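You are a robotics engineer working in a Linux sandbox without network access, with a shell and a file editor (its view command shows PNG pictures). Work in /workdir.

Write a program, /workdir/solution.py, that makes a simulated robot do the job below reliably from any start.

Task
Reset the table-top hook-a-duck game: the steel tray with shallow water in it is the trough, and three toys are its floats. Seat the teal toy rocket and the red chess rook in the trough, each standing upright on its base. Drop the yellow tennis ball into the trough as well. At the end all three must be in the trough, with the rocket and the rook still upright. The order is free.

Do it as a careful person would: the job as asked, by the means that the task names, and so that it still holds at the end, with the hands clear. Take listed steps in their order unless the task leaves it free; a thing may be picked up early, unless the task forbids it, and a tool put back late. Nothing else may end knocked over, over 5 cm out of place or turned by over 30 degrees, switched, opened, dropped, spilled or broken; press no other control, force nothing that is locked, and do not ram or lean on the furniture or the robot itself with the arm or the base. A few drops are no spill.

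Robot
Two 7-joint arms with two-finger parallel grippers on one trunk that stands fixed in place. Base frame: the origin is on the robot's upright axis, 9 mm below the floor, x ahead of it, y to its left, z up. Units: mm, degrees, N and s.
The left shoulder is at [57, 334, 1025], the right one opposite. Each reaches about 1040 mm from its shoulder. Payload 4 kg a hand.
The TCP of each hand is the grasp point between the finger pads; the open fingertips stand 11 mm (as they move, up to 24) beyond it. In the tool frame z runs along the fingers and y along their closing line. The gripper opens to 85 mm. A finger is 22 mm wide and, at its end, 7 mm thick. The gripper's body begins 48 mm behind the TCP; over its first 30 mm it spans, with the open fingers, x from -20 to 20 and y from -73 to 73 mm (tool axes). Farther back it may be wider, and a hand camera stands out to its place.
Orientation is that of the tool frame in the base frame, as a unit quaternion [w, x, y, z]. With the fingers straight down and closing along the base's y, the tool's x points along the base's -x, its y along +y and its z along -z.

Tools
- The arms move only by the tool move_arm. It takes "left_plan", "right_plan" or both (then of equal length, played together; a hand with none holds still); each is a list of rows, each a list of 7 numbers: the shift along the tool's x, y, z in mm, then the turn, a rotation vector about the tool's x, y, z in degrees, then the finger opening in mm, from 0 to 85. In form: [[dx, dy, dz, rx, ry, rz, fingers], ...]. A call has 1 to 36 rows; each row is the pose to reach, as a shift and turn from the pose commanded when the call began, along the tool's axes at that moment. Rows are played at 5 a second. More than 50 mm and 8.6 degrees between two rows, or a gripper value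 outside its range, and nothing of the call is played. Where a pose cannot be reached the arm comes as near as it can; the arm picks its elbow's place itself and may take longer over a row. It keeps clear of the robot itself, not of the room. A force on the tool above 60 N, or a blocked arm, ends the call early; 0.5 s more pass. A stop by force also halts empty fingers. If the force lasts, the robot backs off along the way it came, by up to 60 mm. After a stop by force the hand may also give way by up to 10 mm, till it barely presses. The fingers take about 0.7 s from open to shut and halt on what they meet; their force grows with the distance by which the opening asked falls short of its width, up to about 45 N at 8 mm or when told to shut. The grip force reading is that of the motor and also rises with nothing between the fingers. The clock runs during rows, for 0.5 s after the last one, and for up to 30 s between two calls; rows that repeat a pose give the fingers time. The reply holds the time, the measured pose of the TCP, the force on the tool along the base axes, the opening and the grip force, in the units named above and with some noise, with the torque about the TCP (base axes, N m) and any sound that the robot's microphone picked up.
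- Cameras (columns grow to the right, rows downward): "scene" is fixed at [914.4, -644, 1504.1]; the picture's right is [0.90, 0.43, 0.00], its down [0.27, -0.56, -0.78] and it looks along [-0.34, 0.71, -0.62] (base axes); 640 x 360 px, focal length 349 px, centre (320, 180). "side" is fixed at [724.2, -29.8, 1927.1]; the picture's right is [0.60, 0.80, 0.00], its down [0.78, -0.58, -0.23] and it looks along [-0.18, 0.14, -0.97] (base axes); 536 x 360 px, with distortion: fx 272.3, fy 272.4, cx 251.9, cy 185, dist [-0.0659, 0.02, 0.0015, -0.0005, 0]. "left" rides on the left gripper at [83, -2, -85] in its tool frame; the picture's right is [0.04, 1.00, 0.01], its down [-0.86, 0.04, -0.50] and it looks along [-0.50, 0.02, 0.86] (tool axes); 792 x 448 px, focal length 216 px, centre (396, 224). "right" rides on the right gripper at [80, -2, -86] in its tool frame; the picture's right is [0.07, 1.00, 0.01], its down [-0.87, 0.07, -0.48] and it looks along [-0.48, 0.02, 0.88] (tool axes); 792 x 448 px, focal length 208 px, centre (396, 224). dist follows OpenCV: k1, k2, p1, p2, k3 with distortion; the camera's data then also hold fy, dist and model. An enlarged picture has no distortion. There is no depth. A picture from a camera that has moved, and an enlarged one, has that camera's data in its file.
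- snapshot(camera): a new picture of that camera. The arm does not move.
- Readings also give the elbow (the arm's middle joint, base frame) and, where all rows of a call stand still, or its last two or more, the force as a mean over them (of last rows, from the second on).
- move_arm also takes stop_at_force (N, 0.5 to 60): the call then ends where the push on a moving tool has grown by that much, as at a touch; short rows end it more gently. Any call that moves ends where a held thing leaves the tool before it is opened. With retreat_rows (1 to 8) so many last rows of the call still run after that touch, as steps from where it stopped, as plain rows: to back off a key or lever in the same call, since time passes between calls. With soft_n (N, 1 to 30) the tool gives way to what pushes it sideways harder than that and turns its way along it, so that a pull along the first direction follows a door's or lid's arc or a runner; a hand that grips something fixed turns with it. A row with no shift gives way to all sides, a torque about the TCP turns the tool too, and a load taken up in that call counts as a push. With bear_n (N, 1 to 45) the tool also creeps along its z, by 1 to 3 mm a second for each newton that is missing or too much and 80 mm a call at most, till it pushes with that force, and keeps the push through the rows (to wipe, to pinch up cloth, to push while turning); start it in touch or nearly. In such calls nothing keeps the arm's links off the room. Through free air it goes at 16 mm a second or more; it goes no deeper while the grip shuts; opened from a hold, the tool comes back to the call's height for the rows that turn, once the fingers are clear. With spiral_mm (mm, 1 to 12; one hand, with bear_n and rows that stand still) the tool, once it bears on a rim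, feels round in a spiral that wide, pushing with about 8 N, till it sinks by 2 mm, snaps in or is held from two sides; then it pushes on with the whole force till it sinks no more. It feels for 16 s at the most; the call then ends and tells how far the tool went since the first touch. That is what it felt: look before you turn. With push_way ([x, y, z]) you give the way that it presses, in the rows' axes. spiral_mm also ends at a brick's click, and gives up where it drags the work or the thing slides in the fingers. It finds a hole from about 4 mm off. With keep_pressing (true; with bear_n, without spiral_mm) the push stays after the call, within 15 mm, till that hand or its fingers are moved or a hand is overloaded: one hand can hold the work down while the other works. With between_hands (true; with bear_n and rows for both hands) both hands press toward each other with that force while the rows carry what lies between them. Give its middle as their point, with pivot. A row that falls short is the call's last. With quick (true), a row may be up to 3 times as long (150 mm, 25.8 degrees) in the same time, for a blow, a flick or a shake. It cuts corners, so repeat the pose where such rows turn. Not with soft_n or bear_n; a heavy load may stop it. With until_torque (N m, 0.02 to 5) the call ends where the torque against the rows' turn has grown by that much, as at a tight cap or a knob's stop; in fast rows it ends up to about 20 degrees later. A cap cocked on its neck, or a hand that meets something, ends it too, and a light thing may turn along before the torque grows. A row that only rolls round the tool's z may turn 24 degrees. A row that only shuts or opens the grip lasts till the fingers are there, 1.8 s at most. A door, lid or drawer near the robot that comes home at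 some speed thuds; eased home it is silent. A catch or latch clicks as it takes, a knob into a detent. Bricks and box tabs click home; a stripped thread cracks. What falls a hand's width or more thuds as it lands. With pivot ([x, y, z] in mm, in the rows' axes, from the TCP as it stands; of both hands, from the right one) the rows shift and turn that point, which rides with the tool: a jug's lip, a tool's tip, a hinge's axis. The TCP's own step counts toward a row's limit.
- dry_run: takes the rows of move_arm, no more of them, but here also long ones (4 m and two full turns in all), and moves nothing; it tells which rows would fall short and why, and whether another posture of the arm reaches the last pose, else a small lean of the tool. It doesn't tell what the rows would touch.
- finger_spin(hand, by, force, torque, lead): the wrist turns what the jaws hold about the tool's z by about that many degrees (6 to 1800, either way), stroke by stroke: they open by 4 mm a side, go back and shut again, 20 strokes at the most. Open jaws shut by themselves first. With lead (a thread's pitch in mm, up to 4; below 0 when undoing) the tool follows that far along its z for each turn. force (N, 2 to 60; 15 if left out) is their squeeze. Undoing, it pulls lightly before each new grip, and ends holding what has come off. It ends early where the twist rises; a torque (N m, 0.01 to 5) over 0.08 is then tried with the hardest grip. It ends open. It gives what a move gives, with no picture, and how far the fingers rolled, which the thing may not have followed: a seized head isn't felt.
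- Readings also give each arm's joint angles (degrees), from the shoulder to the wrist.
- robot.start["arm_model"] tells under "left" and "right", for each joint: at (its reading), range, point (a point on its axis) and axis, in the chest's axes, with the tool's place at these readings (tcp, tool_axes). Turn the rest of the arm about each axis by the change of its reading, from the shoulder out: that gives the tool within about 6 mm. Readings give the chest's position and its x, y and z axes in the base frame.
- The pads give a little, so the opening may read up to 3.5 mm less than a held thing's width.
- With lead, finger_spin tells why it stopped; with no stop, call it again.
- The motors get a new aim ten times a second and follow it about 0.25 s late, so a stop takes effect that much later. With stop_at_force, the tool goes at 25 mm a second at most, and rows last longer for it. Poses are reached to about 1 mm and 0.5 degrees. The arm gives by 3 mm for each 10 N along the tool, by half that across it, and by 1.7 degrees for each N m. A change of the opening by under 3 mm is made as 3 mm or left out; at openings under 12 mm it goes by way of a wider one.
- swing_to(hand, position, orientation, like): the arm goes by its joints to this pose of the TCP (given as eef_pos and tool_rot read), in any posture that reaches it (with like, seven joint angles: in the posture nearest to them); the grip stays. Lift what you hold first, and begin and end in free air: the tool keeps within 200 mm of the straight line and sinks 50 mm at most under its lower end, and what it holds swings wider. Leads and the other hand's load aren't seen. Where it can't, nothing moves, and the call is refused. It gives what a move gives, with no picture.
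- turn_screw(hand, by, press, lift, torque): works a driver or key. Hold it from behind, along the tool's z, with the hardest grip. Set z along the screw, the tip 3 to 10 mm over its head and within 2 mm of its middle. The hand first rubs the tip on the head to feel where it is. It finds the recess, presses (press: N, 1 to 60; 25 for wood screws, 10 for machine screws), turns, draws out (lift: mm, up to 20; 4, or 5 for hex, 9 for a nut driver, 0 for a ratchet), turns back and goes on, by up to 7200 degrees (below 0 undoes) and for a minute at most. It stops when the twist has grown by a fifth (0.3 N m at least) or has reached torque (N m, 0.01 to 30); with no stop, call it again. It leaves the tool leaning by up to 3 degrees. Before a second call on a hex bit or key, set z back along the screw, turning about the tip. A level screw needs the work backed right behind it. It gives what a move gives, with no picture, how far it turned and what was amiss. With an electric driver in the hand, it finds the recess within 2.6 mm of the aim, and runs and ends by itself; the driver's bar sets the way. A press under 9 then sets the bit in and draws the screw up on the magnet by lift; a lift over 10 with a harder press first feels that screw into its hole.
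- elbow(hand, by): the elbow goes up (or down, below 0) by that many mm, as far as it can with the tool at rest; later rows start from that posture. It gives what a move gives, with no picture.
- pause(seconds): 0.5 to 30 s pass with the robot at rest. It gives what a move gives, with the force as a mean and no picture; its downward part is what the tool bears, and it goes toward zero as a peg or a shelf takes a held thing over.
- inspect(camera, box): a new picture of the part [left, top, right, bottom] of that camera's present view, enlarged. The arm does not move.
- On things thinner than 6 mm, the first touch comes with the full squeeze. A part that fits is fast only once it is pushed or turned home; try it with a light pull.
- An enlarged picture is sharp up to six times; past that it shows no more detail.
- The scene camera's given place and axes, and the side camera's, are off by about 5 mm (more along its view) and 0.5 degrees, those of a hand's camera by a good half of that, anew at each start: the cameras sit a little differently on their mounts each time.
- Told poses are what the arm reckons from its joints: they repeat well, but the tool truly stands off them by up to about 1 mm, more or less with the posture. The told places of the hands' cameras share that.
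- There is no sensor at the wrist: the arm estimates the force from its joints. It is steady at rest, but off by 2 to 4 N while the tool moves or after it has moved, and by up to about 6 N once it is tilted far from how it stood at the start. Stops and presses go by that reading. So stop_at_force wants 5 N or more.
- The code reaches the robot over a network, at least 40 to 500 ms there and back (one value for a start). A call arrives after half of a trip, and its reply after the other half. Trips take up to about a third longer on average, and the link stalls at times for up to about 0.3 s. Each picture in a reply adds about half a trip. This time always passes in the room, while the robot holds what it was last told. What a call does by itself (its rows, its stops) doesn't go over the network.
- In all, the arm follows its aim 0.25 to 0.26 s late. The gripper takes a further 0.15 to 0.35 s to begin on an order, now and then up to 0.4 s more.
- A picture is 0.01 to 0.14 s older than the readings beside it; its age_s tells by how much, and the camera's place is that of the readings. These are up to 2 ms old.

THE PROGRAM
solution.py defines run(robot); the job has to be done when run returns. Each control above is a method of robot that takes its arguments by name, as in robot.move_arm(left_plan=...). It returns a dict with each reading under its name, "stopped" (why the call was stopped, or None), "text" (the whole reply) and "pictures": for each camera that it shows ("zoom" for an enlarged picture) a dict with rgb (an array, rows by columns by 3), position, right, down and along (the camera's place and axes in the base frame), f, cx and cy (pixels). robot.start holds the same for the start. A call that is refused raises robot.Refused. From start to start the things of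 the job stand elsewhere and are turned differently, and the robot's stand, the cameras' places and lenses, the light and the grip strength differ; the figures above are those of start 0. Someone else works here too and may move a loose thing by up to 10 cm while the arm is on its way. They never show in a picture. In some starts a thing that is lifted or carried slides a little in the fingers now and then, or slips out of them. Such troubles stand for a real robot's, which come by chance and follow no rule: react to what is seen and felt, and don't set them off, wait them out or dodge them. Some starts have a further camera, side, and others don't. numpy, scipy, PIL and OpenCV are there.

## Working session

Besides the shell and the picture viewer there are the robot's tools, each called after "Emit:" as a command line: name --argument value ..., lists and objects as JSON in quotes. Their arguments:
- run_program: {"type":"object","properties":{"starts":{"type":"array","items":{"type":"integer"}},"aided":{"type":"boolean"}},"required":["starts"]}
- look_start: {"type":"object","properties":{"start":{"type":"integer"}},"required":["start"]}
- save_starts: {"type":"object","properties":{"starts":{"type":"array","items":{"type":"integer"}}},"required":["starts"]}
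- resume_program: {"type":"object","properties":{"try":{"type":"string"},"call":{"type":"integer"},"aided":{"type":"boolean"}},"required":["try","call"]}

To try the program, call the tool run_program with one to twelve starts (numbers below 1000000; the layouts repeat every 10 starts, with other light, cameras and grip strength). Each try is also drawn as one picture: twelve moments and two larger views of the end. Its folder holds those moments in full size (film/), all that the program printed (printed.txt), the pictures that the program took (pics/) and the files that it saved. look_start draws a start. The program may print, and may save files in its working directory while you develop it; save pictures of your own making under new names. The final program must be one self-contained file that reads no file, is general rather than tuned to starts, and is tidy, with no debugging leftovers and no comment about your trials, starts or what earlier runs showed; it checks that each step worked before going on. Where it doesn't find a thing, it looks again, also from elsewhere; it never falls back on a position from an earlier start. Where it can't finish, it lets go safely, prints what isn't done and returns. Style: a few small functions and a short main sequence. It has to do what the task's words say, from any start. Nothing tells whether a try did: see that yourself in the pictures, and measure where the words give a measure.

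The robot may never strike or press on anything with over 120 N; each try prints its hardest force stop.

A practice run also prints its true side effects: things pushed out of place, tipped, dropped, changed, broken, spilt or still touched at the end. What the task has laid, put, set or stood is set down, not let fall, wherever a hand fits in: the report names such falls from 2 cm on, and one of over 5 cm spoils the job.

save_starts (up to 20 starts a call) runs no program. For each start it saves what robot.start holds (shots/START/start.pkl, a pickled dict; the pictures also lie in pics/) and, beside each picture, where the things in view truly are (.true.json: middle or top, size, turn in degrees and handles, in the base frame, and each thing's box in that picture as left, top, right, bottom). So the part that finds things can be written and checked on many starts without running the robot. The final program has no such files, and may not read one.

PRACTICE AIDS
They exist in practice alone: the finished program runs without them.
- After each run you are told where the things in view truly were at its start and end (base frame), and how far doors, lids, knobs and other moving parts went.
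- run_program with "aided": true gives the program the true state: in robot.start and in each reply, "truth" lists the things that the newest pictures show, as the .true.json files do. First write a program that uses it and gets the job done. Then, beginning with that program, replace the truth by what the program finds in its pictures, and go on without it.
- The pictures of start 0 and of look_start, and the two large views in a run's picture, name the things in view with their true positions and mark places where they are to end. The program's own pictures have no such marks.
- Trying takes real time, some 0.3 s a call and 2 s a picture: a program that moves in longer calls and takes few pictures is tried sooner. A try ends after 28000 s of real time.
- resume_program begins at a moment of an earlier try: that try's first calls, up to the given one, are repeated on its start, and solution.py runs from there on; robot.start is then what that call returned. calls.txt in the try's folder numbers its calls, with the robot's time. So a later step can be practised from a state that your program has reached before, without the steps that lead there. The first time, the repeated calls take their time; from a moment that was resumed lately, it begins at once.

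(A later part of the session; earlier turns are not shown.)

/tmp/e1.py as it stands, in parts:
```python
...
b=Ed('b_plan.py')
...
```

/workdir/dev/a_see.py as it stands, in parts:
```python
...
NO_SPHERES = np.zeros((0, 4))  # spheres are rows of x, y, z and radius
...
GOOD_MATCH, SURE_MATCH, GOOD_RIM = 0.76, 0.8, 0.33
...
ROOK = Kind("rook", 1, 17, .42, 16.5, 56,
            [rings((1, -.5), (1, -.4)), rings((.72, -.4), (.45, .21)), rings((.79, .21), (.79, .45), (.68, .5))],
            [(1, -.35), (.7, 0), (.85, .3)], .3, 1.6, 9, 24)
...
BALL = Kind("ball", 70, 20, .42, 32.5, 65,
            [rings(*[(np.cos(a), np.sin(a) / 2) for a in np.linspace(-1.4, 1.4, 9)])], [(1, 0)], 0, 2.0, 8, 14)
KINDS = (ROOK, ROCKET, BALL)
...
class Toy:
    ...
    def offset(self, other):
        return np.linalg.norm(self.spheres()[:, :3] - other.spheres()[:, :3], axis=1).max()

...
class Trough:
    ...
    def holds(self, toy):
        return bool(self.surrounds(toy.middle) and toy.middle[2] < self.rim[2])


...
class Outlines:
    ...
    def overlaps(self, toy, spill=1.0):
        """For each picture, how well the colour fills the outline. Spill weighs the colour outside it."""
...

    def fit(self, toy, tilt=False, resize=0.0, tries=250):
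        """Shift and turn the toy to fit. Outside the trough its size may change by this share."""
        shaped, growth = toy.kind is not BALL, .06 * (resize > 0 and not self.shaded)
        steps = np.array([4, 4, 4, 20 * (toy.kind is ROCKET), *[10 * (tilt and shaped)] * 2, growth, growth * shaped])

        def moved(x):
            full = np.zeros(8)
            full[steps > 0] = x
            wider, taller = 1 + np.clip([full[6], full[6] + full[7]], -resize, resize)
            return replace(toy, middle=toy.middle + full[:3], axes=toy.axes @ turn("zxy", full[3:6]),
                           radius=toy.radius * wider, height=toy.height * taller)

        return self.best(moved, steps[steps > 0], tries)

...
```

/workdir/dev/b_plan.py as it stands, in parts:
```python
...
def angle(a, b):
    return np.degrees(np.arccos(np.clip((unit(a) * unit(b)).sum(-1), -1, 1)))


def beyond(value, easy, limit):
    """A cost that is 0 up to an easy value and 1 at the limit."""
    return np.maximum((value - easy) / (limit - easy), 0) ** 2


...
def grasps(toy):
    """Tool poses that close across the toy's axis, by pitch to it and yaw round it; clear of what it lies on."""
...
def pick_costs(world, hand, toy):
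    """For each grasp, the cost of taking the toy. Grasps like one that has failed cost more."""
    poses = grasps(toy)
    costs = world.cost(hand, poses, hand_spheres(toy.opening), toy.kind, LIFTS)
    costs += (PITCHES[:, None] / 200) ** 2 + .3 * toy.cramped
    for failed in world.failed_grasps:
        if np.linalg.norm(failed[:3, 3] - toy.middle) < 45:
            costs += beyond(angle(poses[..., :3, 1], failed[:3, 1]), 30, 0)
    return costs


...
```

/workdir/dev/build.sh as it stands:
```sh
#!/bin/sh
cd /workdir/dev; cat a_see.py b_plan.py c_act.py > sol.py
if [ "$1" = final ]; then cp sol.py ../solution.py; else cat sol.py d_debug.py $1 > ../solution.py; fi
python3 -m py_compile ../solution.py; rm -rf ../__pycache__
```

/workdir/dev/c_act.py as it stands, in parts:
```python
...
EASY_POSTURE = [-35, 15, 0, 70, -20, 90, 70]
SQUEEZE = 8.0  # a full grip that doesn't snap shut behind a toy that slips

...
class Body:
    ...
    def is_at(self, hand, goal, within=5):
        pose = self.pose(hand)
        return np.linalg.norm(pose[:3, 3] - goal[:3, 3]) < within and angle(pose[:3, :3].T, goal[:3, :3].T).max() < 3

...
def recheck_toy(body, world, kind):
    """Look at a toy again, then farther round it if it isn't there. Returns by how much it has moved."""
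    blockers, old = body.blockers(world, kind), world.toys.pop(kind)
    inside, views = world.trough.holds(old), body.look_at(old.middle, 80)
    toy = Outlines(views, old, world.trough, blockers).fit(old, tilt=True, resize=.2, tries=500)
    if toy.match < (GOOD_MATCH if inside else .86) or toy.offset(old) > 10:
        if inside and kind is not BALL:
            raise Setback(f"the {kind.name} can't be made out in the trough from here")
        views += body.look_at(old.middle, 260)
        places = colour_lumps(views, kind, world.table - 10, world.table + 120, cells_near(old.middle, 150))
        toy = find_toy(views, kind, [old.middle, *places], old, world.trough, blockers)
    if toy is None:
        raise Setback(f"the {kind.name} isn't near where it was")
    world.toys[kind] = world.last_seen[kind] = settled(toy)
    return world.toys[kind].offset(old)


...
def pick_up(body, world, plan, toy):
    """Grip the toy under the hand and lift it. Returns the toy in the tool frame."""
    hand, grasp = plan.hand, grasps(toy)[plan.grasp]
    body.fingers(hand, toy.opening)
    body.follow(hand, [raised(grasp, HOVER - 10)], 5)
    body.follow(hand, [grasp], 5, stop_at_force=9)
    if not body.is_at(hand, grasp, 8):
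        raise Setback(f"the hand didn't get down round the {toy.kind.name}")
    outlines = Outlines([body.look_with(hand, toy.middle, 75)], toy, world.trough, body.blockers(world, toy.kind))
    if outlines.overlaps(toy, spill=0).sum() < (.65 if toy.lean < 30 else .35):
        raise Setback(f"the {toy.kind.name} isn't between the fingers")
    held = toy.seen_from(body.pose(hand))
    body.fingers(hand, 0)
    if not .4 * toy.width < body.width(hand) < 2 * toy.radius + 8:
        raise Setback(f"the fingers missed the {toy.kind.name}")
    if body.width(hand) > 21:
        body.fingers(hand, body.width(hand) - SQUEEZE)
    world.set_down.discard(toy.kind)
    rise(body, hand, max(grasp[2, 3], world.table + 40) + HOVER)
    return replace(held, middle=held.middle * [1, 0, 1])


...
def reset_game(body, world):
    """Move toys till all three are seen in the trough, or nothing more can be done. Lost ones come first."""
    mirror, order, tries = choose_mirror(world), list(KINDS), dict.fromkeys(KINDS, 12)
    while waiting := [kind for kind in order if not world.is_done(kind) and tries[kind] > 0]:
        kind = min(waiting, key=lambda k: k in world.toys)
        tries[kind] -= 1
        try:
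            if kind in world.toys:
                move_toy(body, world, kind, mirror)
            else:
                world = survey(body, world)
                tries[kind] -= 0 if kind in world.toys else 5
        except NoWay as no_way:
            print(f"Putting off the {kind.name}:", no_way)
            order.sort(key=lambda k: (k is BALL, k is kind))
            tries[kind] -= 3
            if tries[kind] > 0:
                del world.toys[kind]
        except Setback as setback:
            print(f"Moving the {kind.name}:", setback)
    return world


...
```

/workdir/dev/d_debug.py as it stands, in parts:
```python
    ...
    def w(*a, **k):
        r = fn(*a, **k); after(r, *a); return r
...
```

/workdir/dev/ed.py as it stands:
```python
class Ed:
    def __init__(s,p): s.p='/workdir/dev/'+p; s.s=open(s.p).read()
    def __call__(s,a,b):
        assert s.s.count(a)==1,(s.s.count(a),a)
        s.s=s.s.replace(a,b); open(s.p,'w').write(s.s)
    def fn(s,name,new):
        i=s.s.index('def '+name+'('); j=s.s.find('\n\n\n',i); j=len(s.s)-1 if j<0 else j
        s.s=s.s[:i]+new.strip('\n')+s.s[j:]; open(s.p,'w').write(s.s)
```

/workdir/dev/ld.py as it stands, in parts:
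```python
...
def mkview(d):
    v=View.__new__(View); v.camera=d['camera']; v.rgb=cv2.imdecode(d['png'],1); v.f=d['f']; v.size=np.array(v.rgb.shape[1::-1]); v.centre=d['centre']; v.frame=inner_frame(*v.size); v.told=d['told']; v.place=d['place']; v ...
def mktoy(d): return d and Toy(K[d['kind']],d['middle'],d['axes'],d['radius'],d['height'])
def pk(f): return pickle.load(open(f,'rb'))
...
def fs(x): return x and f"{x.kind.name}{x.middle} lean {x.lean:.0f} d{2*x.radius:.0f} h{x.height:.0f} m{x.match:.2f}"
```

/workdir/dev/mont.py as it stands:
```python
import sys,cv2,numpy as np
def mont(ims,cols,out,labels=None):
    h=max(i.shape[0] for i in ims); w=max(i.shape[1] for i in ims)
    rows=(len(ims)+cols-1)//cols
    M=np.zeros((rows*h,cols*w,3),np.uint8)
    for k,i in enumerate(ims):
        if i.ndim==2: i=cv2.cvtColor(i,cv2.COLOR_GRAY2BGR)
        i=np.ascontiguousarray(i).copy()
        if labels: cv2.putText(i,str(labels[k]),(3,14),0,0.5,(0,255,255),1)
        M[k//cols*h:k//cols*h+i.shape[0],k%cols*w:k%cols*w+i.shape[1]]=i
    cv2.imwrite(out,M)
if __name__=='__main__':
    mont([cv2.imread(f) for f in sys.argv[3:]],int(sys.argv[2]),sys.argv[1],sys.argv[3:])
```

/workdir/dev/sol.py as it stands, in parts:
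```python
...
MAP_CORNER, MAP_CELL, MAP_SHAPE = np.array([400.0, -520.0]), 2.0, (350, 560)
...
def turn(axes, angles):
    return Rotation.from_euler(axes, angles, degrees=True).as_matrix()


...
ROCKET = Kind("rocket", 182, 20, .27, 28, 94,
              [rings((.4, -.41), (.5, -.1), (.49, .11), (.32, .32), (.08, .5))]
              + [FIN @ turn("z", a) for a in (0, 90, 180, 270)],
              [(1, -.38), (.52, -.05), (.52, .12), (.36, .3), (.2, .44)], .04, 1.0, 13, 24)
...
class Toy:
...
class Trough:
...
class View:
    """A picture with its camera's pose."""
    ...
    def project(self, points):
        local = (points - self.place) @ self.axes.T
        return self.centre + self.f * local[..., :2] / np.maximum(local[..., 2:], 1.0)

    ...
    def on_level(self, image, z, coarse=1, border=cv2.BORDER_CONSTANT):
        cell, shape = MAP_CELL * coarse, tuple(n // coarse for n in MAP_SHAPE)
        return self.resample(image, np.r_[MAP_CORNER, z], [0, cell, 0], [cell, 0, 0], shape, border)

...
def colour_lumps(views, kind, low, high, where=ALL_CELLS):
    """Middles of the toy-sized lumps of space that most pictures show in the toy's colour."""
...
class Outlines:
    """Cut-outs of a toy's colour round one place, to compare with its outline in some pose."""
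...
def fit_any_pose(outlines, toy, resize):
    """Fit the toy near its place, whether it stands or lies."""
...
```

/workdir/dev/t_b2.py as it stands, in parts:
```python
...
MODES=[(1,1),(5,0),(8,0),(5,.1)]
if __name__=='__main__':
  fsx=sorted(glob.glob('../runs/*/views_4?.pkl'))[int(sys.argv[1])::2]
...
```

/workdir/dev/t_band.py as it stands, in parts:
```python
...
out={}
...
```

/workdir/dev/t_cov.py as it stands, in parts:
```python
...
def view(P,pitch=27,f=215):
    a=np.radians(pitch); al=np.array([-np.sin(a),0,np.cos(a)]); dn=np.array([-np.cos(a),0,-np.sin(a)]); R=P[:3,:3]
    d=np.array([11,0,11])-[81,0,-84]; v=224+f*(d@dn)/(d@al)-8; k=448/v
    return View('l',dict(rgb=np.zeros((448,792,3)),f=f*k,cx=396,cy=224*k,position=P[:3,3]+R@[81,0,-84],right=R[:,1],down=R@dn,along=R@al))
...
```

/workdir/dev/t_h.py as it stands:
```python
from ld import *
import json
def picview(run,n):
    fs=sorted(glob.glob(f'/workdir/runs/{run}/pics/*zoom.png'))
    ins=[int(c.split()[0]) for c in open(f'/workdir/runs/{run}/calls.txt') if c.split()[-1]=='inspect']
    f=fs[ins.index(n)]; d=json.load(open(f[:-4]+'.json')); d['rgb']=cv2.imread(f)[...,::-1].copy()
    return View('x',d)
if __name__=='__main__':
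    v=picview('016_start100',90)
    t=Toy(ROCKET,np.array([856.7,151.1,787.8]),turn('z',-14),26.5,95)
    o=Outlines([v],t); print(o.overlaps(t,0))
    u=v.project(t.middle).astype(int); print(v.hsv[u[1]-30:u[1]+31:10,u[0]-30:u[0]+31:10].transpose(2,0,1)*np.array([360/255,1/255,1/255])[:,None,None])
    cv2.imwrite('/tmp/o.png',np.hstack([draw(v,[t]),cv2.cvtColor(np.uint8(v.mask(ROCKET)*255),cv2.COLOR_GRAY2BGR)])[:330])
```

```bash
kill -- -$(cat /tmp/bash_jobs.1000/9b1cedcbbfbf/pid); cd /workdir/dev; cat > t_b3.py <<'EOF'
from ld import *
import sol
_m=View.mask; SH={}
def mask(s,kind,shaded=False):
    m=_m(s,kind,shaded)
    if kind is ROCKET and 'p' in SH:
        for p in SH['p']:
            if ((p-s.place)@s.axes[2]).min()>20: cv2.fillConvexPoly(m,cv2.convexHull(np.int32(s.project(p))),1)
    return m
View.mask=mask
def sheet(true,table,rng):
    R=turn('z',rng.uniform(-90,110)); g=rng.uniform(30,50); o=rng.uniform(-110,110)
    SH['p']=[np.array([[g,o-100,3],[g+160,o-100,3],[g+160,o+100,3],[g,o+100,3]])@R.T+[*true[:2],table]]
if __name__=='__main__':
  for i,f in list(enumerate(sorted(glob.glob('../runs/01*/views_4?.pkl'))))[int(sys.argv[1])::int(sys.argv[2])]:
    V=[mkview(d) for d in pk(f)]; w=pk(f.replace('views','world')); tr=Trough(*w['trough'][:3],68); true=[t for t in w['toys'] if t['kind']=='rocket'][0]['middle']
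    sheet(true,w['table'],np.random.default_rng(i))
    pl=colour_lumps(V,ROCKET,w['table']-10,w['table']+120)
    fits=sorted([fit_any_pose(Outlines(V,t,tr),t,.2) for t in [Toy(ROCKET,m,np.eye(3),28,94) for m in pl]],key=lambda t:-t.match)
    print(f.split('/')[2][9:],f'lump {min(np.linalg.norm(p-true) for p in pl):.0f}',' | '.join(f'{t.match:.2f} e{np.linalg.norm(t.middle-true):.0f} l{t.lean:.0f} b{t.bottom-w["table"]:.0f} s{t.radius/28:.2f},{t.height/94:.2f}' for t in fits[:3]),flush=True)
EOF
export OMP_NUM_THREADS=1 OPENBLAS_NUM_THREADS=1; timeout 570 python3 t_b3.py 0 2 > /tmp/b0.txt 2>&1 & timeout 570 python3 t_b3.py 1 2 > /tmp/b1.txt 2>&1; wait; cat /tmp/b0.txt /tmp/b1.txt | sort -n
```

```text
                                                                                                         ~~~~~~~~~~~~~~~~~~~~~~~~~~~~~~~~~~~~~~~~~~~~~^^^
    V=[mkview(d) for d in pk(f)]; w=pk(f.replace('views','world')); tr=Trough(*w['trough'][:3],68); true=[t for t in w['toys'] if t['kind']=='rocket'][0]['middle']
  File "/workdir/dev/t_b3.py", line 16, in <module>
IndexError: list index out of range
Traceback (most recent call last):
58 lump 10 0.89 e1 l0 b-1 s0.87,0.96 | 0.63 e582 l45 b-13 s0.80,0.80 | 0.62 e195 l91 b-63 s1.20,1.20
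58 lump 18 0.76 e4 l4 b-1 s0.89,1.01 | 0.62 e585 l40 b-16 s0.80,0.81 | 0.55 e115 l123 b-24 s1.20,1.20
60 lump 10 0.91 e0 l0 b-1 s0.92,0.97 | 0.91 e0 l0 b-1 s0.92,0.97 | 0.67 e355 l72 b-72 s1.20,1.20
61 lump 9 0.91 e0 l1 b-1 s0.90,0.89 | 0.75 e215 l106 b-57 s1.20,1.20 | 0.63 e573 l38 b-12 s0.80,0.80
63 lump 10 0.91 e1 l0 b1 s0.84,0.93 | 0.59 e510 l42 b-8 s0.80,0.80 | 0.56 e385 l97 b-53 s1.20,1.20
65 lump 3 0.87 e0 l1 b-2 s1.00,1.02 | 0.86 e1 l1 b0 s1.00,1.00 | 0.62 e614 l47 b-7 s0.80,0.80
67 lump 20 0.92 e1 l1 b-0 s1.03,1.08 | 0.70 e309 l84 b-69 s1.20,1.20 | 0.67 e258 l114 b-25 s1.20,1.20
70 lump 13 0.92 e1 l0 b-2 s0.96,1.00 | 0.92 e0 l0 b-1 s0.96,0.99 | 0.60 e383 l48 b-9 s0.80,0.80
73 lump 4 0.84 e1 l1 b2 s0.83,0.88 | 0.65 e215 l78 b-50 s1.20,1.20 | 0.61 e508 l41 b-9 s0.80,0.80
75 lump 16 0.90 e1 l0 b0 s0.97,0.98 | 0.87 e1 l1 b1 s0.97,0.98 | 0.68 e157 l90 b-54 s1.20,1.20
80 lump 12 0.92 e0 l0 b0 s0.94,0.97 | 0.91 e0 l0 b-0 s0.94,0.98 | 0.62 e386 l41 b-8 s0.80,0.80
80 lump 21 0.92 e0 l0 b-0 s0.94,0.98 | 0.61 e358 l67 b-74 s1.20,1.20 | 0.61 e385 l44 b-12 s0.80,0.80
81 lump 10 0.90 e0 l0 b-0 s0.84,0.86 | 0.74 e196 l94 b-24 s1.20,1.20 | 0.74 e213 l97 b-57 s1.20,1.20
83 lump 14 0.91 e0 l1 b-1 s0.86,0.95 | 0.66 e389 l96 b-59 s1.20,1.20 | 0.57 e510 l36 b-8 s0.80,0.80
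83 lump 18 0.91 e0 l0 b-1 s0.88,0.95 | 0.70 e376 l85 b-61 s1.20,1.20 | 0.57 e446 l69 b-93 s1.20,1.20
84 lump 13 0.93 e0 l1 b-2 s0.99,0.98 | 0.93 e0 l0 b-2 s0.99,0.99 | 0.67 e281 l102 b-66 s1.20,1.20
86 lump 17 0.91 e0 l1 b-1 s1.00,0.98 | 0.64 e177 l114 b-36 s1.20,1.20 | 0.63 e266 l91 b-61 s1.20,1.20
86 lump 18 0.91 e1 l2 b-3 s1.00,1.02 | 0.63 e266 l89 b-62 s1.20,1.20 | 0.57 e157 l119 b-40 s1.20,1.20
88 lump 30 0.86 e1 l1 b2 s0.86,0.93 | 0.64 e580 l47 b-9 s0.80,0.80 | 0.59 e320 l109 b-25 s1.20,1.20
88 lump 6 0.90 e0 l1 b-0 s0.88,0.94 | 0.65 e194 l97 b-53 s1.20,1.20 | 0.63 e584 l37 b-8 s0.80,0.80
92 lump 9 0.83 e0 l0 b2 s0.83,0.92 | 0.57 e653 l135 b-19 s0.80,0.93 | 0.57 e1000 l108 b-16 s1.20,1.20
94 lump 20 0.90 e1 l1 b-1 s0.98,1.00 | 0.57 e171 l81 b-41 s1.20,1.20 | 0.56 e558 l127 b-6 s0.80,0.80
96 lump 19 0.83 e1 l1 b-1 s0.98,1.00 | 0.68 e266 l93 b-61 s1.20,1.20 | 0.63 e569 l47 b-10 s0.80,0.80
99 lump 6 0.90 e1 l0 b-1 s0.85,0.85 | 0.74 e128 l96 b-18 s1.20,1.20 | 0.69 e315 l94 b-55 s1.20,1.20
101 lump 19 0.88 e1 l1 b0 s0.87,0.85 | 0.64 e117 l103 b-20 s1.20,1.20 | 0.63 e572 l36 b-12 s0.80,0.80
103 lump 23 0.93 e0 l0 b-1 s0.90,0.96 | 0.58 e368 l107 b-24 s1.20,1.20 | 0.55 e519 l13 b-14 s0.80,0.80
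105 lump 28 0.84 e1 l0 b0 s0.92,0.97 | 0.60 e166 l119 b-39 s1.20,1.20 | 0.55 e249 l61 b-72 s1.20,1.20
107 lump 170 0.62 e309 l88 b-67 s1.20,1.20 | 0.62 e180 l134 b-68 s1.20,1.20 | 0.61 e176 l78 b-42 s1.20,1.20
109 lump 5 0.91 e1 l0 b-0 s0.85,0.86 | 0.73 e170 l100 b-9 s1.20,1.20 | 0.63 e314 l93 b-54 s1.20,1.20
```

```bash
cd /workdir/dev; cat > t_b4.py <<'EOF'
from t_b3 import *
import t_b3
def lumps(views, kind, low, high, pw):
    cell = 2 * MAP_CELL
    def in_space(view, image):
        return np.dstack([view.on_level(image, z, 2) for z in np.arange(low, high, cell)])
    share = sum(in_space(v, v.mask(kind)) for v in views) / (sum(in_space(v, v.frame) for v in views) + 1)
    core = kind.radius * kind.grip_width / cell / 4
    for p,k in pw:
        lump = ndimage.gaussian_filter(share ** p, core) - k * ndimage.gaussian_filter(share ** p, 2.5 * core)
        peaks = np.argwhere((lump == ndimage.maximum_filter(lump, 11)) & (lump > .003))
        yield [(np.r_[MAP_CORNER, low] + peak * cell, lump[tuple(peak)]) for peak in sorted(peaks, key=lambda p: -lump[tuple(p)])[:30]]
for i,f in list(enumerate(sorted(glob.glob('../runs/01[056]*/views_4?.pkl'))))[int(sys.argv[1])::int(sys.argv[2])]:
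    V=[mkview(d) for d in pk(f)]; w=pk(f.replace('views','world')); true=[t for t in w['toys'] if t['kind']=='rocket']
    if not true: continue
    true=true[0]['middle']
    for s in range(3):
        sheet(true,w['table'],np.random.default_rng(i*7+s)); out=[]
        for L in lumps(V,ROCKET,w['table']-10,w['table']+120,[(3,1.5),(5,1.5),(8,1.5),(5,1.2)]):
            r=[j for j,(p,_) in enumerate(L) if np.linalg.norm(p-true)<35]
            out.append(f'{r[0]}:{L[r[0]][1]:.2f}/{max([v for p,v in L if np.linalg.norm(p-true)>50],default=0):.2f}' if r else '-')
        print(f.split('/')[2][9:],*out,flush=True)
EOF
export OMP_NUM_THREADS=1 OPENBLAS_NUM_THREADS=1; timeout 570 python3 t_b4.py 0 2 > /tmp/b0.txt 2>&1 & timeout 570 python3 t_b4.py 1 2 > /tmp/b1.txt 2>&1; wait; cat /tmp/b0.txt /tmp/b1.txt | wc -l;  cat /tmp/b0.txt /tmp/b1.txt | sort -n | grep -v '^[0-9]* 0:\S* 0:\S* 0:\S* 0:'
```

```text
84
58 1:0.36/0.40 1:0.38/0.42 2:0.36/0.48 1:0.44/0.48
58 1:0.36/0.40 1:0.38/0.42 2:0.36/0.48 1:0.44/0.48
58 1:0.37/0.40 1:0.38/0.42 3:0.36/0.53 2:0.44/0.48
60 0:0.30/0.28 1:0.32/0.42 1:0.30/0.59 1:0.40/0.53
60 0:0.31/0.28 1:0.33/0.42 1:0.31/0.59 1:0.40/0.53
60 1:0.27/0.28 1:0.30/0.42 1:0.29/0.59 1:0.38/0.53
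61 1:0.35/0.36 2:0.34/0.44 3:0.29/0.57 3:0.39/0.55
61 2:0.30/0.36 2:0.31/0.39 4:0.28/0.41 2:0.37/0.45
61 2:0.32/0.36 2:0.33/0.39 3:0.29/0.52 3:0.39/0.49
64 0:0.34/0.30 2:0.34/0.55 4:0.30/1.11 3:0.40/0.70
64 0:0.34/0.30 2:0.34/0.55 5:0.30/1.11 3:0.40/0.70
64 0:0.35/0.30 2:0.34/0.55 4:0.30/1.11 3:0.40/0.70
65 0:0.33/0.32 4:0.35/0.41 9:0.34/0.74 5:0.42/0.51
65 1:0.31/0.32 5:0.34/0.41 9:0.34/0.74 6:0.41/0.51
65 2:0.28/0.32 1:0.32/0.38 8:0.33/0.84 4:0.40/0.51
66 0:0.36/0.29 1:0.38/0.59 2:0.37/1.19 1:0.44/0.77
66 3:0.26/0.29 1:0.34/0.59 3:0.37/1.19 1:0.42/0.77
66 5:0.22/0.29 2:0.31/0.59 3:0.35/1.19 3:0.39/0.77
67 1:0.30/0.37 2:0.31/0.46 2:0.28/0.73 2:0.38/0.57
67 2:0.24/0.37 2:0.28/0.46 3:0.26/0.73 3:0.35/0.57
67 3:0.18/0.37 2:0.23/0.46 4:0.24/0.73 2:0.32/0.57
69 0:0.42/0.35 2:0.44/0.55 2:0.43/0.90 2:0.50/0.70
69 0:0.43/0.35 2:0.44/0.55 1:0.43/0.90 2:0.50/0.70
69 0:0.43/0.35 2:0.44/0.55 4:0.43/0.90 2:0.50/0.70
86 4:0.20/0.23 1:0.28/0.31 3:0.31/0.35 1:0.37/0.39
91 0:0.35/0.31 1:0.35/0.39 2:0.33/0.48 1:0.41/0.47
91 0:0.36/0.30 0:0.36/0.32 1:0.34/0.38 0:0.42/0.40
91 0:0.38/0.31 1:0.37/0.39 2:0.34/0.44 1:0.42/0.47
92 1:0.26/0.28 0:0.30/0.28 3:0.32/0.42 3:0.37/0.41
92 2:0.29/0.29 2:0.34/0.41 4:0.34/0.56 3:0.40/0.52
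92 3:0.23/0.29 2:0.28/0.41 3:0.31/0.56 3:0.35/0.51
93 0:0.40/0.37 4:0.46/0.82 4:0.54/2.03 3:0.53/1.01
93 0:0.43/0.37 3:0.54/0.85 6:0.66/2.41 4:0.62/1.10
93 1:0.37/0.37 4:0.43/0.82 4:0.52/2.03 3:0.51/1.01
94 0:0.35/0.34 1:0.43/0.49 1:0.50/0.66 1:0.52/0.59
94 0:0.35/0.34 1:0.44/0.49 1:0.50/0.66 1:0.53/0.59
94 0:0.37/0.34 1:0.45/0.49 1:0.51/0.66 1:0.54/0.59
95 0:0.40/0.37 1:0.44/0.45 2:0.46/0.64 1:0.50/0.55
95 1:0.29/0.37 1:0.37/0.45 5:0.43/0.82 3:0.45/0.55
95 1:0.31/0.37 1:0.39/0.45 3:0.44/0.71 2:0.47/0.55
96 0:0.35/0.34 4:0.37/0.59 5:0.37/1.23 4:0.44/0.77
96 1:0.33/0.34 4:0.36/0.59 5:0.36/1.23 4:0.43/0.77
96 4:0.26/0.34 4:0.32/0.59 6:0.33/1.23 5:0.40/0.77
98 0:0.33/0.32 2:0.33/0.55 7:0.30/1.66 4:0.39/0.78
98 1:0.27/0.32 1:0.29/0.49 4:0.27/1.06 3:0.35/0.66
98 1:0.32/0.32 1:0.32/0.49 1:0.29/1.06 1:0.38/0.66
99 0:0.38/0.32 1:0.41/0.43 1:0.42/0.61 1:0.47/0.54
99 0:0.40/0.32 1:0.42/0.43 2:0.42/0.66 1:0.48/0.54
99 0:0.42/0.32 0:0.43/0.43 3:0.42/0.61 1:0.49/0.54
100 1:0.32/0.33 1:0.36/0.42 1:0.36/0.53 1:0.43/0.52
100 1:0.32/0.33 1:0.36/0.42 1:0.36/0.53 1:0.43/0.52
100 2:0.30/0.33 1:0.34/0.42 1:0.35/0.53 1:0.42/0.52
101 1:0.37/0.42 2:0.39/0.44 1:0.38/0.51 1:0.46/0.50
101 1:0.39/0.42 2:0.40/0.44 4:0.38/0.51 1:0.46/0.50
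101 2:0.35/0.42 2:0.38/0.44 4:0.37/0.53 2:0.44/0.50
102 1:0.32/0.34 2:0.35/0.41 9:0.35/1.23 5:0.42/0.63
102 2:0.32/0.37 1:0.35/0.72 12:0.34/1.53 5:0.41/0.87
102 2:0.32/0.41 2:0.35/0.76 6:0.34/1.57 4:0.41/0.90
103 1:0.32/0.37 3:0.33/0.40 5:0.31/0.92 4:0.38/0.64
103 1:0.34/0.37 0:0.34/0.33 0:0.31/0.29 0:0.39/0.37
103 1:0.34/0.37 0:0.34/0.33 0:0.31/0.29 0:0.39/0.37
104 0:0.36/0.36 1:0.42/0.46 2:0.47/0.55 1:0.51/0.53
104 0:0.36/0.36 1:0.42/0.46 2:0.47/0.55 1:0.51/0.53
104 1:0.32/0.36 1:0.39/0.46 2:0.45/0.55 1:0.48/0.53
106 0:0.30/0.25 0:0.35/0.31 1:0.36/0.42 0:0.43/0.39
106 0:0.32/0.23 0:0.37/0.29 1:0.37/0.58 1:0.44/0.45
108 0:0.34/0.32 0:0.37/0.33 4:0.37/0.70 1:0.44/0.49
108 0:0.35/0.32 0:0.38/0.34 3:0.37/0.66 0:0.44/0.41
108 1:0.33/0.34 0:0.36/0.36 2:0.36/0.46 1:0.42/0.46
109 0:0.40/0.40 1:0.41/0.52 1:0.40/0.86 1:0.47/0.63
109 1:0.35/0.40 1:0.38/0.52 3:0.39/0.86 2:0.45/0.63
109 1:0.38/0.40 1:0.40/0.52 5:0.39/0.86 2:0.46/0.63
```

```bash
cd /workdir/dev; cat > /tmp/e2.py <<'EOF'
import sys; sys.path.insert(0,'/workdir/dev')
from ed import Ed
a=Ed('a_see.py')
a('''    share = sum(in_space(v, v.mask(kind)) for v in views) / (sum(in_space(v, v.frame) for v in views) + 1)
''','''    share = sum(in_space(v, v.mask(kind) * v.frame) for v in views) / (sum(in_space(v, v.frame) for v in views) + 1)
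''')
a('''-lump[tuple(p)])[:6]]''','''-lump[tuple(p)])[:10]]''')
EOF
python3 /tmp/e2.py; ./build.sh; cat > t_b5.py <<'EOF'
from t_b3 import *
for i,f in list(enumerate(sorted(glob.glob('../runs/01[0156]*/views_4?.pkl'))))[int(sys.argv[1])::int(sys.argv[2])]:
    V=[mkview(d) for d in pk(f)]; w=pk(f.replace('views','world')); tr=Trough(*w['trough'][:3],68)
    for k in (ROOK,ROCKET):
        true=[t for t in w['toys'] if t['kind']==k.name]
        if not true: continue
        true=true[0]['middle']
        if k is ROCKET: sheet(true,w['table'],np.random.default_rng(i+500))
        pl=colour_lumps(V,k,w['table']-10,w['table']+120)
        fits=sorted([fit_any_pose(Outlines(V,t,tr),t,.2) for t in [Toy(k,m,np.eye(3),k.radius,k.height) for m in pl]],key=lambda t:-t.match)
        d=lambda t:f'{t.match:.2f} e{np.linalg.norm(t.middle-true):.0f} l{t.lean:.0f} b{t.bottom-w["table"]:.0f}'
        good=[t for t in fits if np.linalg.norm(t.middle-true)<8]; bad=[t for t in fits if np.linalg.norm(t.middle-true)>=8]
        print(f.split('/')[2][9:],k.name,len(pl),*map(d,good[:1]),'|',*map(d,bad[:1]),'| up',*map(d,[t for t in bad if t.lean<10][:1]),flush=True)
EOF
export OMP_NUM_THREADS=1 OPENBLAS_NUM_THREADS=1; timeout 570 python3 t_b5.py 0 2 > /tmp/b0.txt 2>&1 & timeout 570 python3 t_b5.py 1 2 > /tmp/b1.txt 2>&1; wait;  cat /tmp/b0.txt /tmp/b1.txt | sort -k2,2 -k1,1n
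```

```text
58 rocket 10 0.90 e0 l1 b-1 | 0.64 e76 l98 b-15 | up
58 rocket 9 0.87 e0 l1 b-0 | 0.62 e585 l40 b-16 | up
60 rocket 10 0.91 e0 l0 b-0 | 0.67 e355 l72 b-72 | up
61 rocket 10 0.90 e0 l1 b-2 | 0.72 e209 l107 b-51 | up
62 rocket 10 0.66 e1 l1 b1 | 0.67 e161 l74 b-34 | up
63 rocket 10 0.90 e0 l1 b-1 | 0.62 e511 l47 b-12 | up
64 rocket 10 0.89 e1 l0 b0 | 0.68 e156 l109 b-12 | up
65 rocket 10 0.89 e0 l0 b0 | 0.74 e195 l114 b-12 | up
66 rocket 10 0.91 e1 l1 b-2 | 0.83 e103 l97 b-9 | up
67 rocket 10 0.83 e0 l1 b-2 | 0.67 e259 l110 b-18 | up
69 rocket 10 0.88 e0 l0 b-0 | 0.66 e316 l93 b-58 | up
70 rocket 10 0.92 e0 l1 b-2 | 0.70 e234 l76 b-39 | up
71 rocket 10 0.91 e1 l0 b-1 | 0.69 e211 l105 b-50 | up
73 rocket 10 0.89 e0 l0 b-0 | 0.63 e386 l89 b-57 | up
74 rocket 10 0.82 e3 l2 b-0 | 0.64 e158 l88 b-27 | up
75 rocket 10 0.92 e1 l0 b-0 | 0.72 e191 l111 b-20 | up
79 rocket 10 0.87 e1 l0 b1 | 0.65 e316 l90 b-61 | up
86 rocket 9 0.91 e0 l1 b-2 | 0.70 e130 l83 b-33 | up
91 rocket 10 0.89 e0 l1 b-1 | 0.71 e78 l85 b-25 | up
92 rocket 10 0.83 e0 l1 b0 | 0.63 e172 l92 b-59 | up
93 rocket 10 0.88 e1 l0 b-1 | 0.78 e177 l91 b-29 | up
94 rocket 10 0.93 e0 l1 b-0 | 0.65 e115 l66 b-24 | up
95 rocket 10 0.90 e1 l0 b-2 | 0.70 e155 l90 b-48 | up
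96 rocket 10 0.91 e1 l2 b-3 | 0.83 e134 l102 b-11 | up
98 rocket 10 0.86 e0 l1 b0 | 0.62 e585 l43 b-12 | up
99 rocket 10 0.90 e0 l1 b-2 | 0.69 e315 l94 b-55 | up
100 rocket 10 0.81 e1 l1 b0 | 0.77 e353 l75 b-72 | up
101 rocket 8 0.88 e1 l1 b1 | 0.64 e571 l45 b-15 | up
102 rocket 10 0.83 e0 l1 b-1 | 0.67 e170 l91 b-59 | up
103 rocket 10 0.92 e0 l0 b-1 | 0.79 e159 l99 b-19 | up
104 rocket 10 0.88 e1 l1 b-1 | 0.64 e90 l109 b-13 | up
105 rocket 10 0.89 e0 l0 b-2 | 0.86 e181 l93 b-25 | up
106 rocket 10 0.88 e1 l2 b-2 | 0.69 e266 l89 b-62 | up
58 rook 3 0.93 e0 l1 b-0 | 0.72 e306 l34 b32 | up
58 rook 3 0.94 e0 l1 b1 | 0.72 e305 l34 b32 | up
60 rook 3 0.93 e0 l0 b-0 | 0.73 e343 l46 b18 | up
61 rook 6 0.94 e0 l1 b-0 | 0.79 e417 l167 b24 | up 0.60 e427 l2 b77
62 rook 4 0.94 e0 l0 b0 | 0.68 e521 l11 b109 | up
62 rook 4 0.94 e0 l0 b1 | 0.68 e520 l9 b108 | up 0.68 e520 l9 b108
63 rook 4 0.94 e0 l1 b0 | 0.72 e359 l12 b111 | up
64 rook 6 0.95 e0 l0 b-0 | 0.80 e298 l45 b36 | up 0.64 e420 l5 b92
65 rook 3 0.92 e0 l0 b1 | 0.66 e503 l8 b108 | up 0.66 e503 l8 b108
66 rook 4 0.94 e0 l0 b-0 | 0.75 e141 l47 b48 | up
67 rook 5 0.94 e0 l0 b-0 | 0.76 e348 l65 b81 | up
69 rook 3 0.92 e0 l2 b0 | 0.70 e400 l13 b93 | up
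70 rook 3 0.93 e0 l1 b1 | 0.72 e329 l42 b38 | up
71 rook 8 0.94 e0 l0 b0 | 0.81 e416 l166 b19 | up 0.61 e427 l1 b77
73 rook 4 0.92 e1 l1 b1 | 0.70 e359 l8 b111 | up 0.70 e359 l8 b111
74 rook 6 0.93 e0 l1 b0 | 0.78 e297 l45 b36 | up 0.66 e417 l7 b100
75 rook 4 0.95 e0 l0 b1 | 0.68 e503 l16 b104 | up
79 rook 2 0.93 e0 l0 b0 | 0.70 e405 l15 b98 | up
86 rook 4 0.93 e0 l0 b-1 | 0.70 e143 l131 b44 | up
91 rook 7 0.92 e0 l1 b-0 | 0.76 e417 l168 b27 | up 0.62 e427 l1 b77
92 rook 4 0.92 e0 l1 b-0 | 0.71 e387 l138 b15 | up 0.67 e521 l6 b108
93 rook 4 0.93 e0 l0 b-0 | 0.72 e359 l14 b111 | up
94 rook 5 0.94 e0 l0 b0 | 0.73 e298 l38 b40 | up
95 rook 4 0.94 e0 l1 b0 | 0.68 e502 l8 b104 | up 0.68 e502 l8 b104
96 rook 4 0.94 e0 l0 b1 | 0.70 e324 l18 b100 | up
98 rook 3 0.92 e0 l0 b-0 | 0.65 e395 l121 b110 | up
99 rook 2 0.94 e0 l0 b0 | 0.71 e403 l13 b97 | up
100 rook 4 0.94 e0 l0 b-0 | 0.71 e411 l15 b94 | up
101 rook 6 0.94 e0 l0 b0 | 0.77 e417 l169 b28 | up 0.62 e427 l2 b77
102 rook 4 0.92 e0 l1 b1 | 0.71 e386 l140 b16 | up 0.68 e520 l10 b109
103 rook 4 0.94 e0 l1 b-0 | 0.72 e361 l9 b113 | up 0.72 e361 l9 b113
104 rook 4 0.94 e0 l0 b-0 | 0.77 e311 l133 b25 | up
105 rook 3 0.93 e0 l0 b0 | 0.66 e504 l12 b108 | up
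106 rook 3 0.94 e0 l0 b1 | 0.69 e323 l17 b97 | up
107 rook 5 0.93 e0 l0 b-0 | 0.79 e203 l129 b30 | up 0.63 e354 l7 b99
108 rook 3 0.93 e0 l1 b-0 | 0.69 e393 l13 b98 | up
```

```bash
cd /workdir/dev; cat > /tmp/e3.py <<'EOF'
import sys; sys.path.insert(0,'/workdir/dev')
from ed import Ed
a=Ed('a_see.py')
a.fn('find_toy', '''
def likelihood(toy, trough):
    """The match, weighed by the pose: look-alikes seldom seem to rest on the table, let alone stand on it."""
    if trough is None:
        return toy.match
    if abs(toy.bottom - (trough.rim[2] - trough.depth)) > 8:
        return toy.match - .05
    return toy.match + .15 * (toy.kind is not BALL and toy.lean < 8 and not trough.holds(toy))


def find_toy(views, kind, places, known=None, trough=None, blockers=NO_SPHERES):
    """The toy, at the one of these places where it is likeliest, or None."""
    size = (known.radius, known.height) if known else (kind.radius, kind.height)
    resize, least = (.1, SURE_MATCH) if known else (.2, GOOD_MATCH)
    toys = [Toy(kind, middle, np.eye(3), *size) for middle in places]
    fits = [fit_any_pose(Outlines(views, toy, trough, blockers), toy, resize) for toy in toys]
    fits = [a for a in fits if all(a.match >= b.match or np.linalg.norm(a.middle - b.middle) > 45 for b in fits)]
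    best = max(fits, key=lambda toy: likelihood(toy, trough), default=None)
    return best if best and likelihood(best, trough) > least else None
''')
EOF
python3 /tmp/e3.py; ./build.sh; cat > t_b6.py <<'EOF'
from ld import *
for f in sorted(glob.glob('../runs/016*/find_*.pkl'))[int(sys.argv[1])::2]:
    vs,places,_,bl,known,tr=pk(f)
    if len(vs)>10: continue
    V=[mkview(v) for v in vs]; known=mktoy(known); tr=Trough(*tr); n=len(V)//2
    o=Outlines(V[:n],known,tr,bl); q=o.fit(known,tilt=True,resize=.2,tries=500)
    t=find_toy(V,known.kind,places,known,tr,bl)
    print(f[17:-4],fs(known)[:-6],'in' if tr.holds(known) else '','fill',o.overlaps(known,0),f'quick {q.match:.2f} {q.offset(known):.0f} ->',t and f'{t.offset(known):.1f} l{t.lean:.0f} m{t.match:.2f} {likelihood(t,tr):.2f}',flush=True)
EOF
export OMP_NUM_THREADS=1 OPENBLAS_NUM_THREADS=1; timeout 570 python3 t_b6.py 0 2 > /tmp/b0.txt 2>&1 & timeout 570 python3 t_b6.py 1 2 > /tmp/b1.txt 2>&1; wait;  cat /tmp/b0.txt /tmp/b1.txt | sort
```

```text
100/find_112 rocket[856.62 151.63 787.81] lean 0 d53 h95  fill [0.95 0.97 0.93 0.73] quick 0.83 3 -> 2.1 l1 m0.92 1.07
100/find_194 ball[681.01  15.84 792.3 ] lean 25 d66 h66 in fill [0.86 0.86 0.82 0.8 ] quick 0.94 14 -> 13.2 l0 m0.96 0.96
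102/find_141 rocket[546.84 413.93 775.86] lean 0 d50 h92  fill [0.99 1.   0.97 0.36] quick 0.66 2 -> 8.0 l3 m0.76 0.91
102/find_192 rocket[546.6  414.11 774.16] lean 0 d50 h90  fill [1.   1.   0.96 0.26] quick 0.67 3 -> None
102/find_244 rocket[546.62 414.2  774.88] lean 0 d50 h92  fill [1.   1.   0.97 0.35] quick 0.66 2 -> 10.7 l3 m0.75 0.90
102/find_294 rocket[546.93 413.93 775.75] lean 0 d49 h91  fill [1.   1.   0.97 0.1 ] quick 0.67 3 -> 4.2 l2 m0.76 0.91
102/find_346 rocket[546.75 413.84 775.62] lean 0 d50 h93  fill [0.99 0.99 0.97 0.32] quick 0.66 4 -> 3.1 l2 m0.77 0.92
102/find_429 ball[705.8  223.07 778.34] lean 40 d64 h64 in fill [0.86 0.75 0.89 0.88] quick 0.96 13 -> 13.7 l0 m0.97 0.97
102/find_90 rocket[547.15 413.83 774.29] lean 0 d51 h92  fill [1.   0.99 0.95 0.2 ] quick 0.67 3 -> 4.3 l1 m0.76 0.91
103/find_148 ball[859.95 -90.27 770.68] lean 0 d63 h63  fill [0. 0. 0. 0.] quick 0.00 4 -> 60.0 l0 m0.95 0.95
103/find_241 ball[636.75 292.05 784.58] lean 41 d63 h63 in fill [0.88 0.7  0.84 0.89] quick 0.97 15 -> 14.9 l0 m0.98 0.98
107/find_164 ball[766.81 156.13 855.93] lean 45 d72 h72 in fill [0.92 0.71 0.89 0.89] quick 0.95 14 -> 14.5 l0 m0.95 0.95
108/find_167 ball[614.75  76.83 785.37] lean 30 d64 h64 in fill [0.93 0.83 0.83 0.95] quick 0.95 13 -> 14.0 l0 m0.95 0.95
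```

```bash
cd /workdir/dev; cat > /tmp/e4.py <<'EOF'
import sys; sys.path.insert(0,'/workdir/dev')
from ed import Ed
a=Ed('a_see.py')
a('''    def fit(self, toy, tilt=False''','''    def filled(self, toy):
        """Whether two pictures show all of the outline in the toy's colour, whatever lies behind it."""
        return (self.overlaps(toy, spill=0) > .92).sum() >= 2

    def fit(self, toy, tilt=False''')
c=Ed('c_act.py')
c('''    toy = Outlines(views, old, world.trough, blockers).fit(old, tilt=True, resize=.2, tries=500)
    if toy.match < (GOOD_MATCH if inside else .86) or toy.offset(old) > 10:
''','''    outlines = Outlines(views, old, world.trough, blockers)
    toy = outlines.fit(old, tilt=True, resize=.2, tries=500)
    unclear = toy.match < (GOOD_MATCH if inside else .86)
    if unclear and not inside and outlines.filled(old):
        toy = old
    elif unclear or toy.offset(old) > 10:
''')
c('''    hand, grasp = plan.hand, grasps(toy)[plan.grasp]
''','''    hand, grasp = plan.hand, grasps(toy)[plan.grasp]
    leeway, least_fill = (13, .65) if toy.lean < 30 else (8, .35)
''')
c('''body.is_at(hand, grasp, 8)''','''body.is_at(hand, grasp, leeway)''')
c('''    if outlines.overlaps(toy, spill=0).sum() < (.65 if toy.lean < 30 else .35):
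''','''    if outlines.overlaps(replace(toy, radius=.7 * toy.radius), spill=0).sum() < least_fill:
''')
c('''            if kind in world.toys:
                move_toy''','''            if kind in world.toys and tries[kind] % SURVEY_EVERY:
                move_toy''')
c('''dict.fromkeys(KINDS, 12)''','''dict.fromkeys(KINDS, TRIES)''')
c('''SQUEEZE = 8.0''','''TRIES, SURVEY_EVERY = 12, 4  # for each toy; every so many tries the whole table is looked over anew
SQUEEZE = 8.0''')
b=Ed('b_plan.py')
b('''beyond(angle(poses[..., :3, 1], failed[:3, 1]), 30, 0)''','''beyond(abs(angle(poses[..., :3, 1], failed[:3, 1]) - 90), 60, 90)''')
EOF
python3 /tmp/e4.py; ./build.sh; python3 - <<'EOF'
import sys; sys.path.insert(0,'/workdir/dev')
from t_h import *
v=picview('016_start100',90)
for d in [(0,0),(5,0),(10,0),(15,0),(-10,0),(-15,0),(0,10)]:
    t=Toy(ROCKET,np.array([856.7+d[0],151.1+d[1],787.8]),turn('z',31-30),26.5,95)
    o=Outlines([v],t); print(d,o.overlaps(t,0),o.overlaps(replace(t,radius=.7*t.radius),0))
EOF
```

```text
(0, 0) [0.59] [0.86]
(5, 0) [0.59] [0.79]
(10, 0) [0.47] [0.55]
(15, 0) [0.31] [0.33]
(-10, 0) [0.37] [0.43]
(-15, 0) [0.25] [0.22]
(0, 10) [0.39] [0.38]
```

```bash
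cd /workdir/dev; timeout 300 python3 t_syn.py 'range(14,20)'; awk 'length>120' sol.py; tail -3 ../solution.py | cut -c1-80
```

```text
14 OK  route 0.0 roo:l0.2/20 roc:l0.0/20 bal:l0.2/50
15 OK  route 2.3 roo:l1.4/20 roc:l0.3/-30 bal:r4.5/50 bal:l0.1/0
16 OK  route 0.0 roo:r0.2/-15 roc:l0.0/-10 bal:r0.2/35
17 OK  route 0.4 roo:l0.3/25 roc:l0.1/30 bal:r1.6/45
18 OK  route 1.0 roo:l2.3/45 roc:r0.5/20 bal:r0.8/40
19 OK  route 1.4 roo:r3.4/60 roo:l0.6/-15 roc:l0.1/35 bal:r2.3/45 bal:l0.2/35
_run = run
def run(robot):
    t = time.time(); _B['r'] = _R(robot); _run(_B['r']); _log('real', time.time(
```

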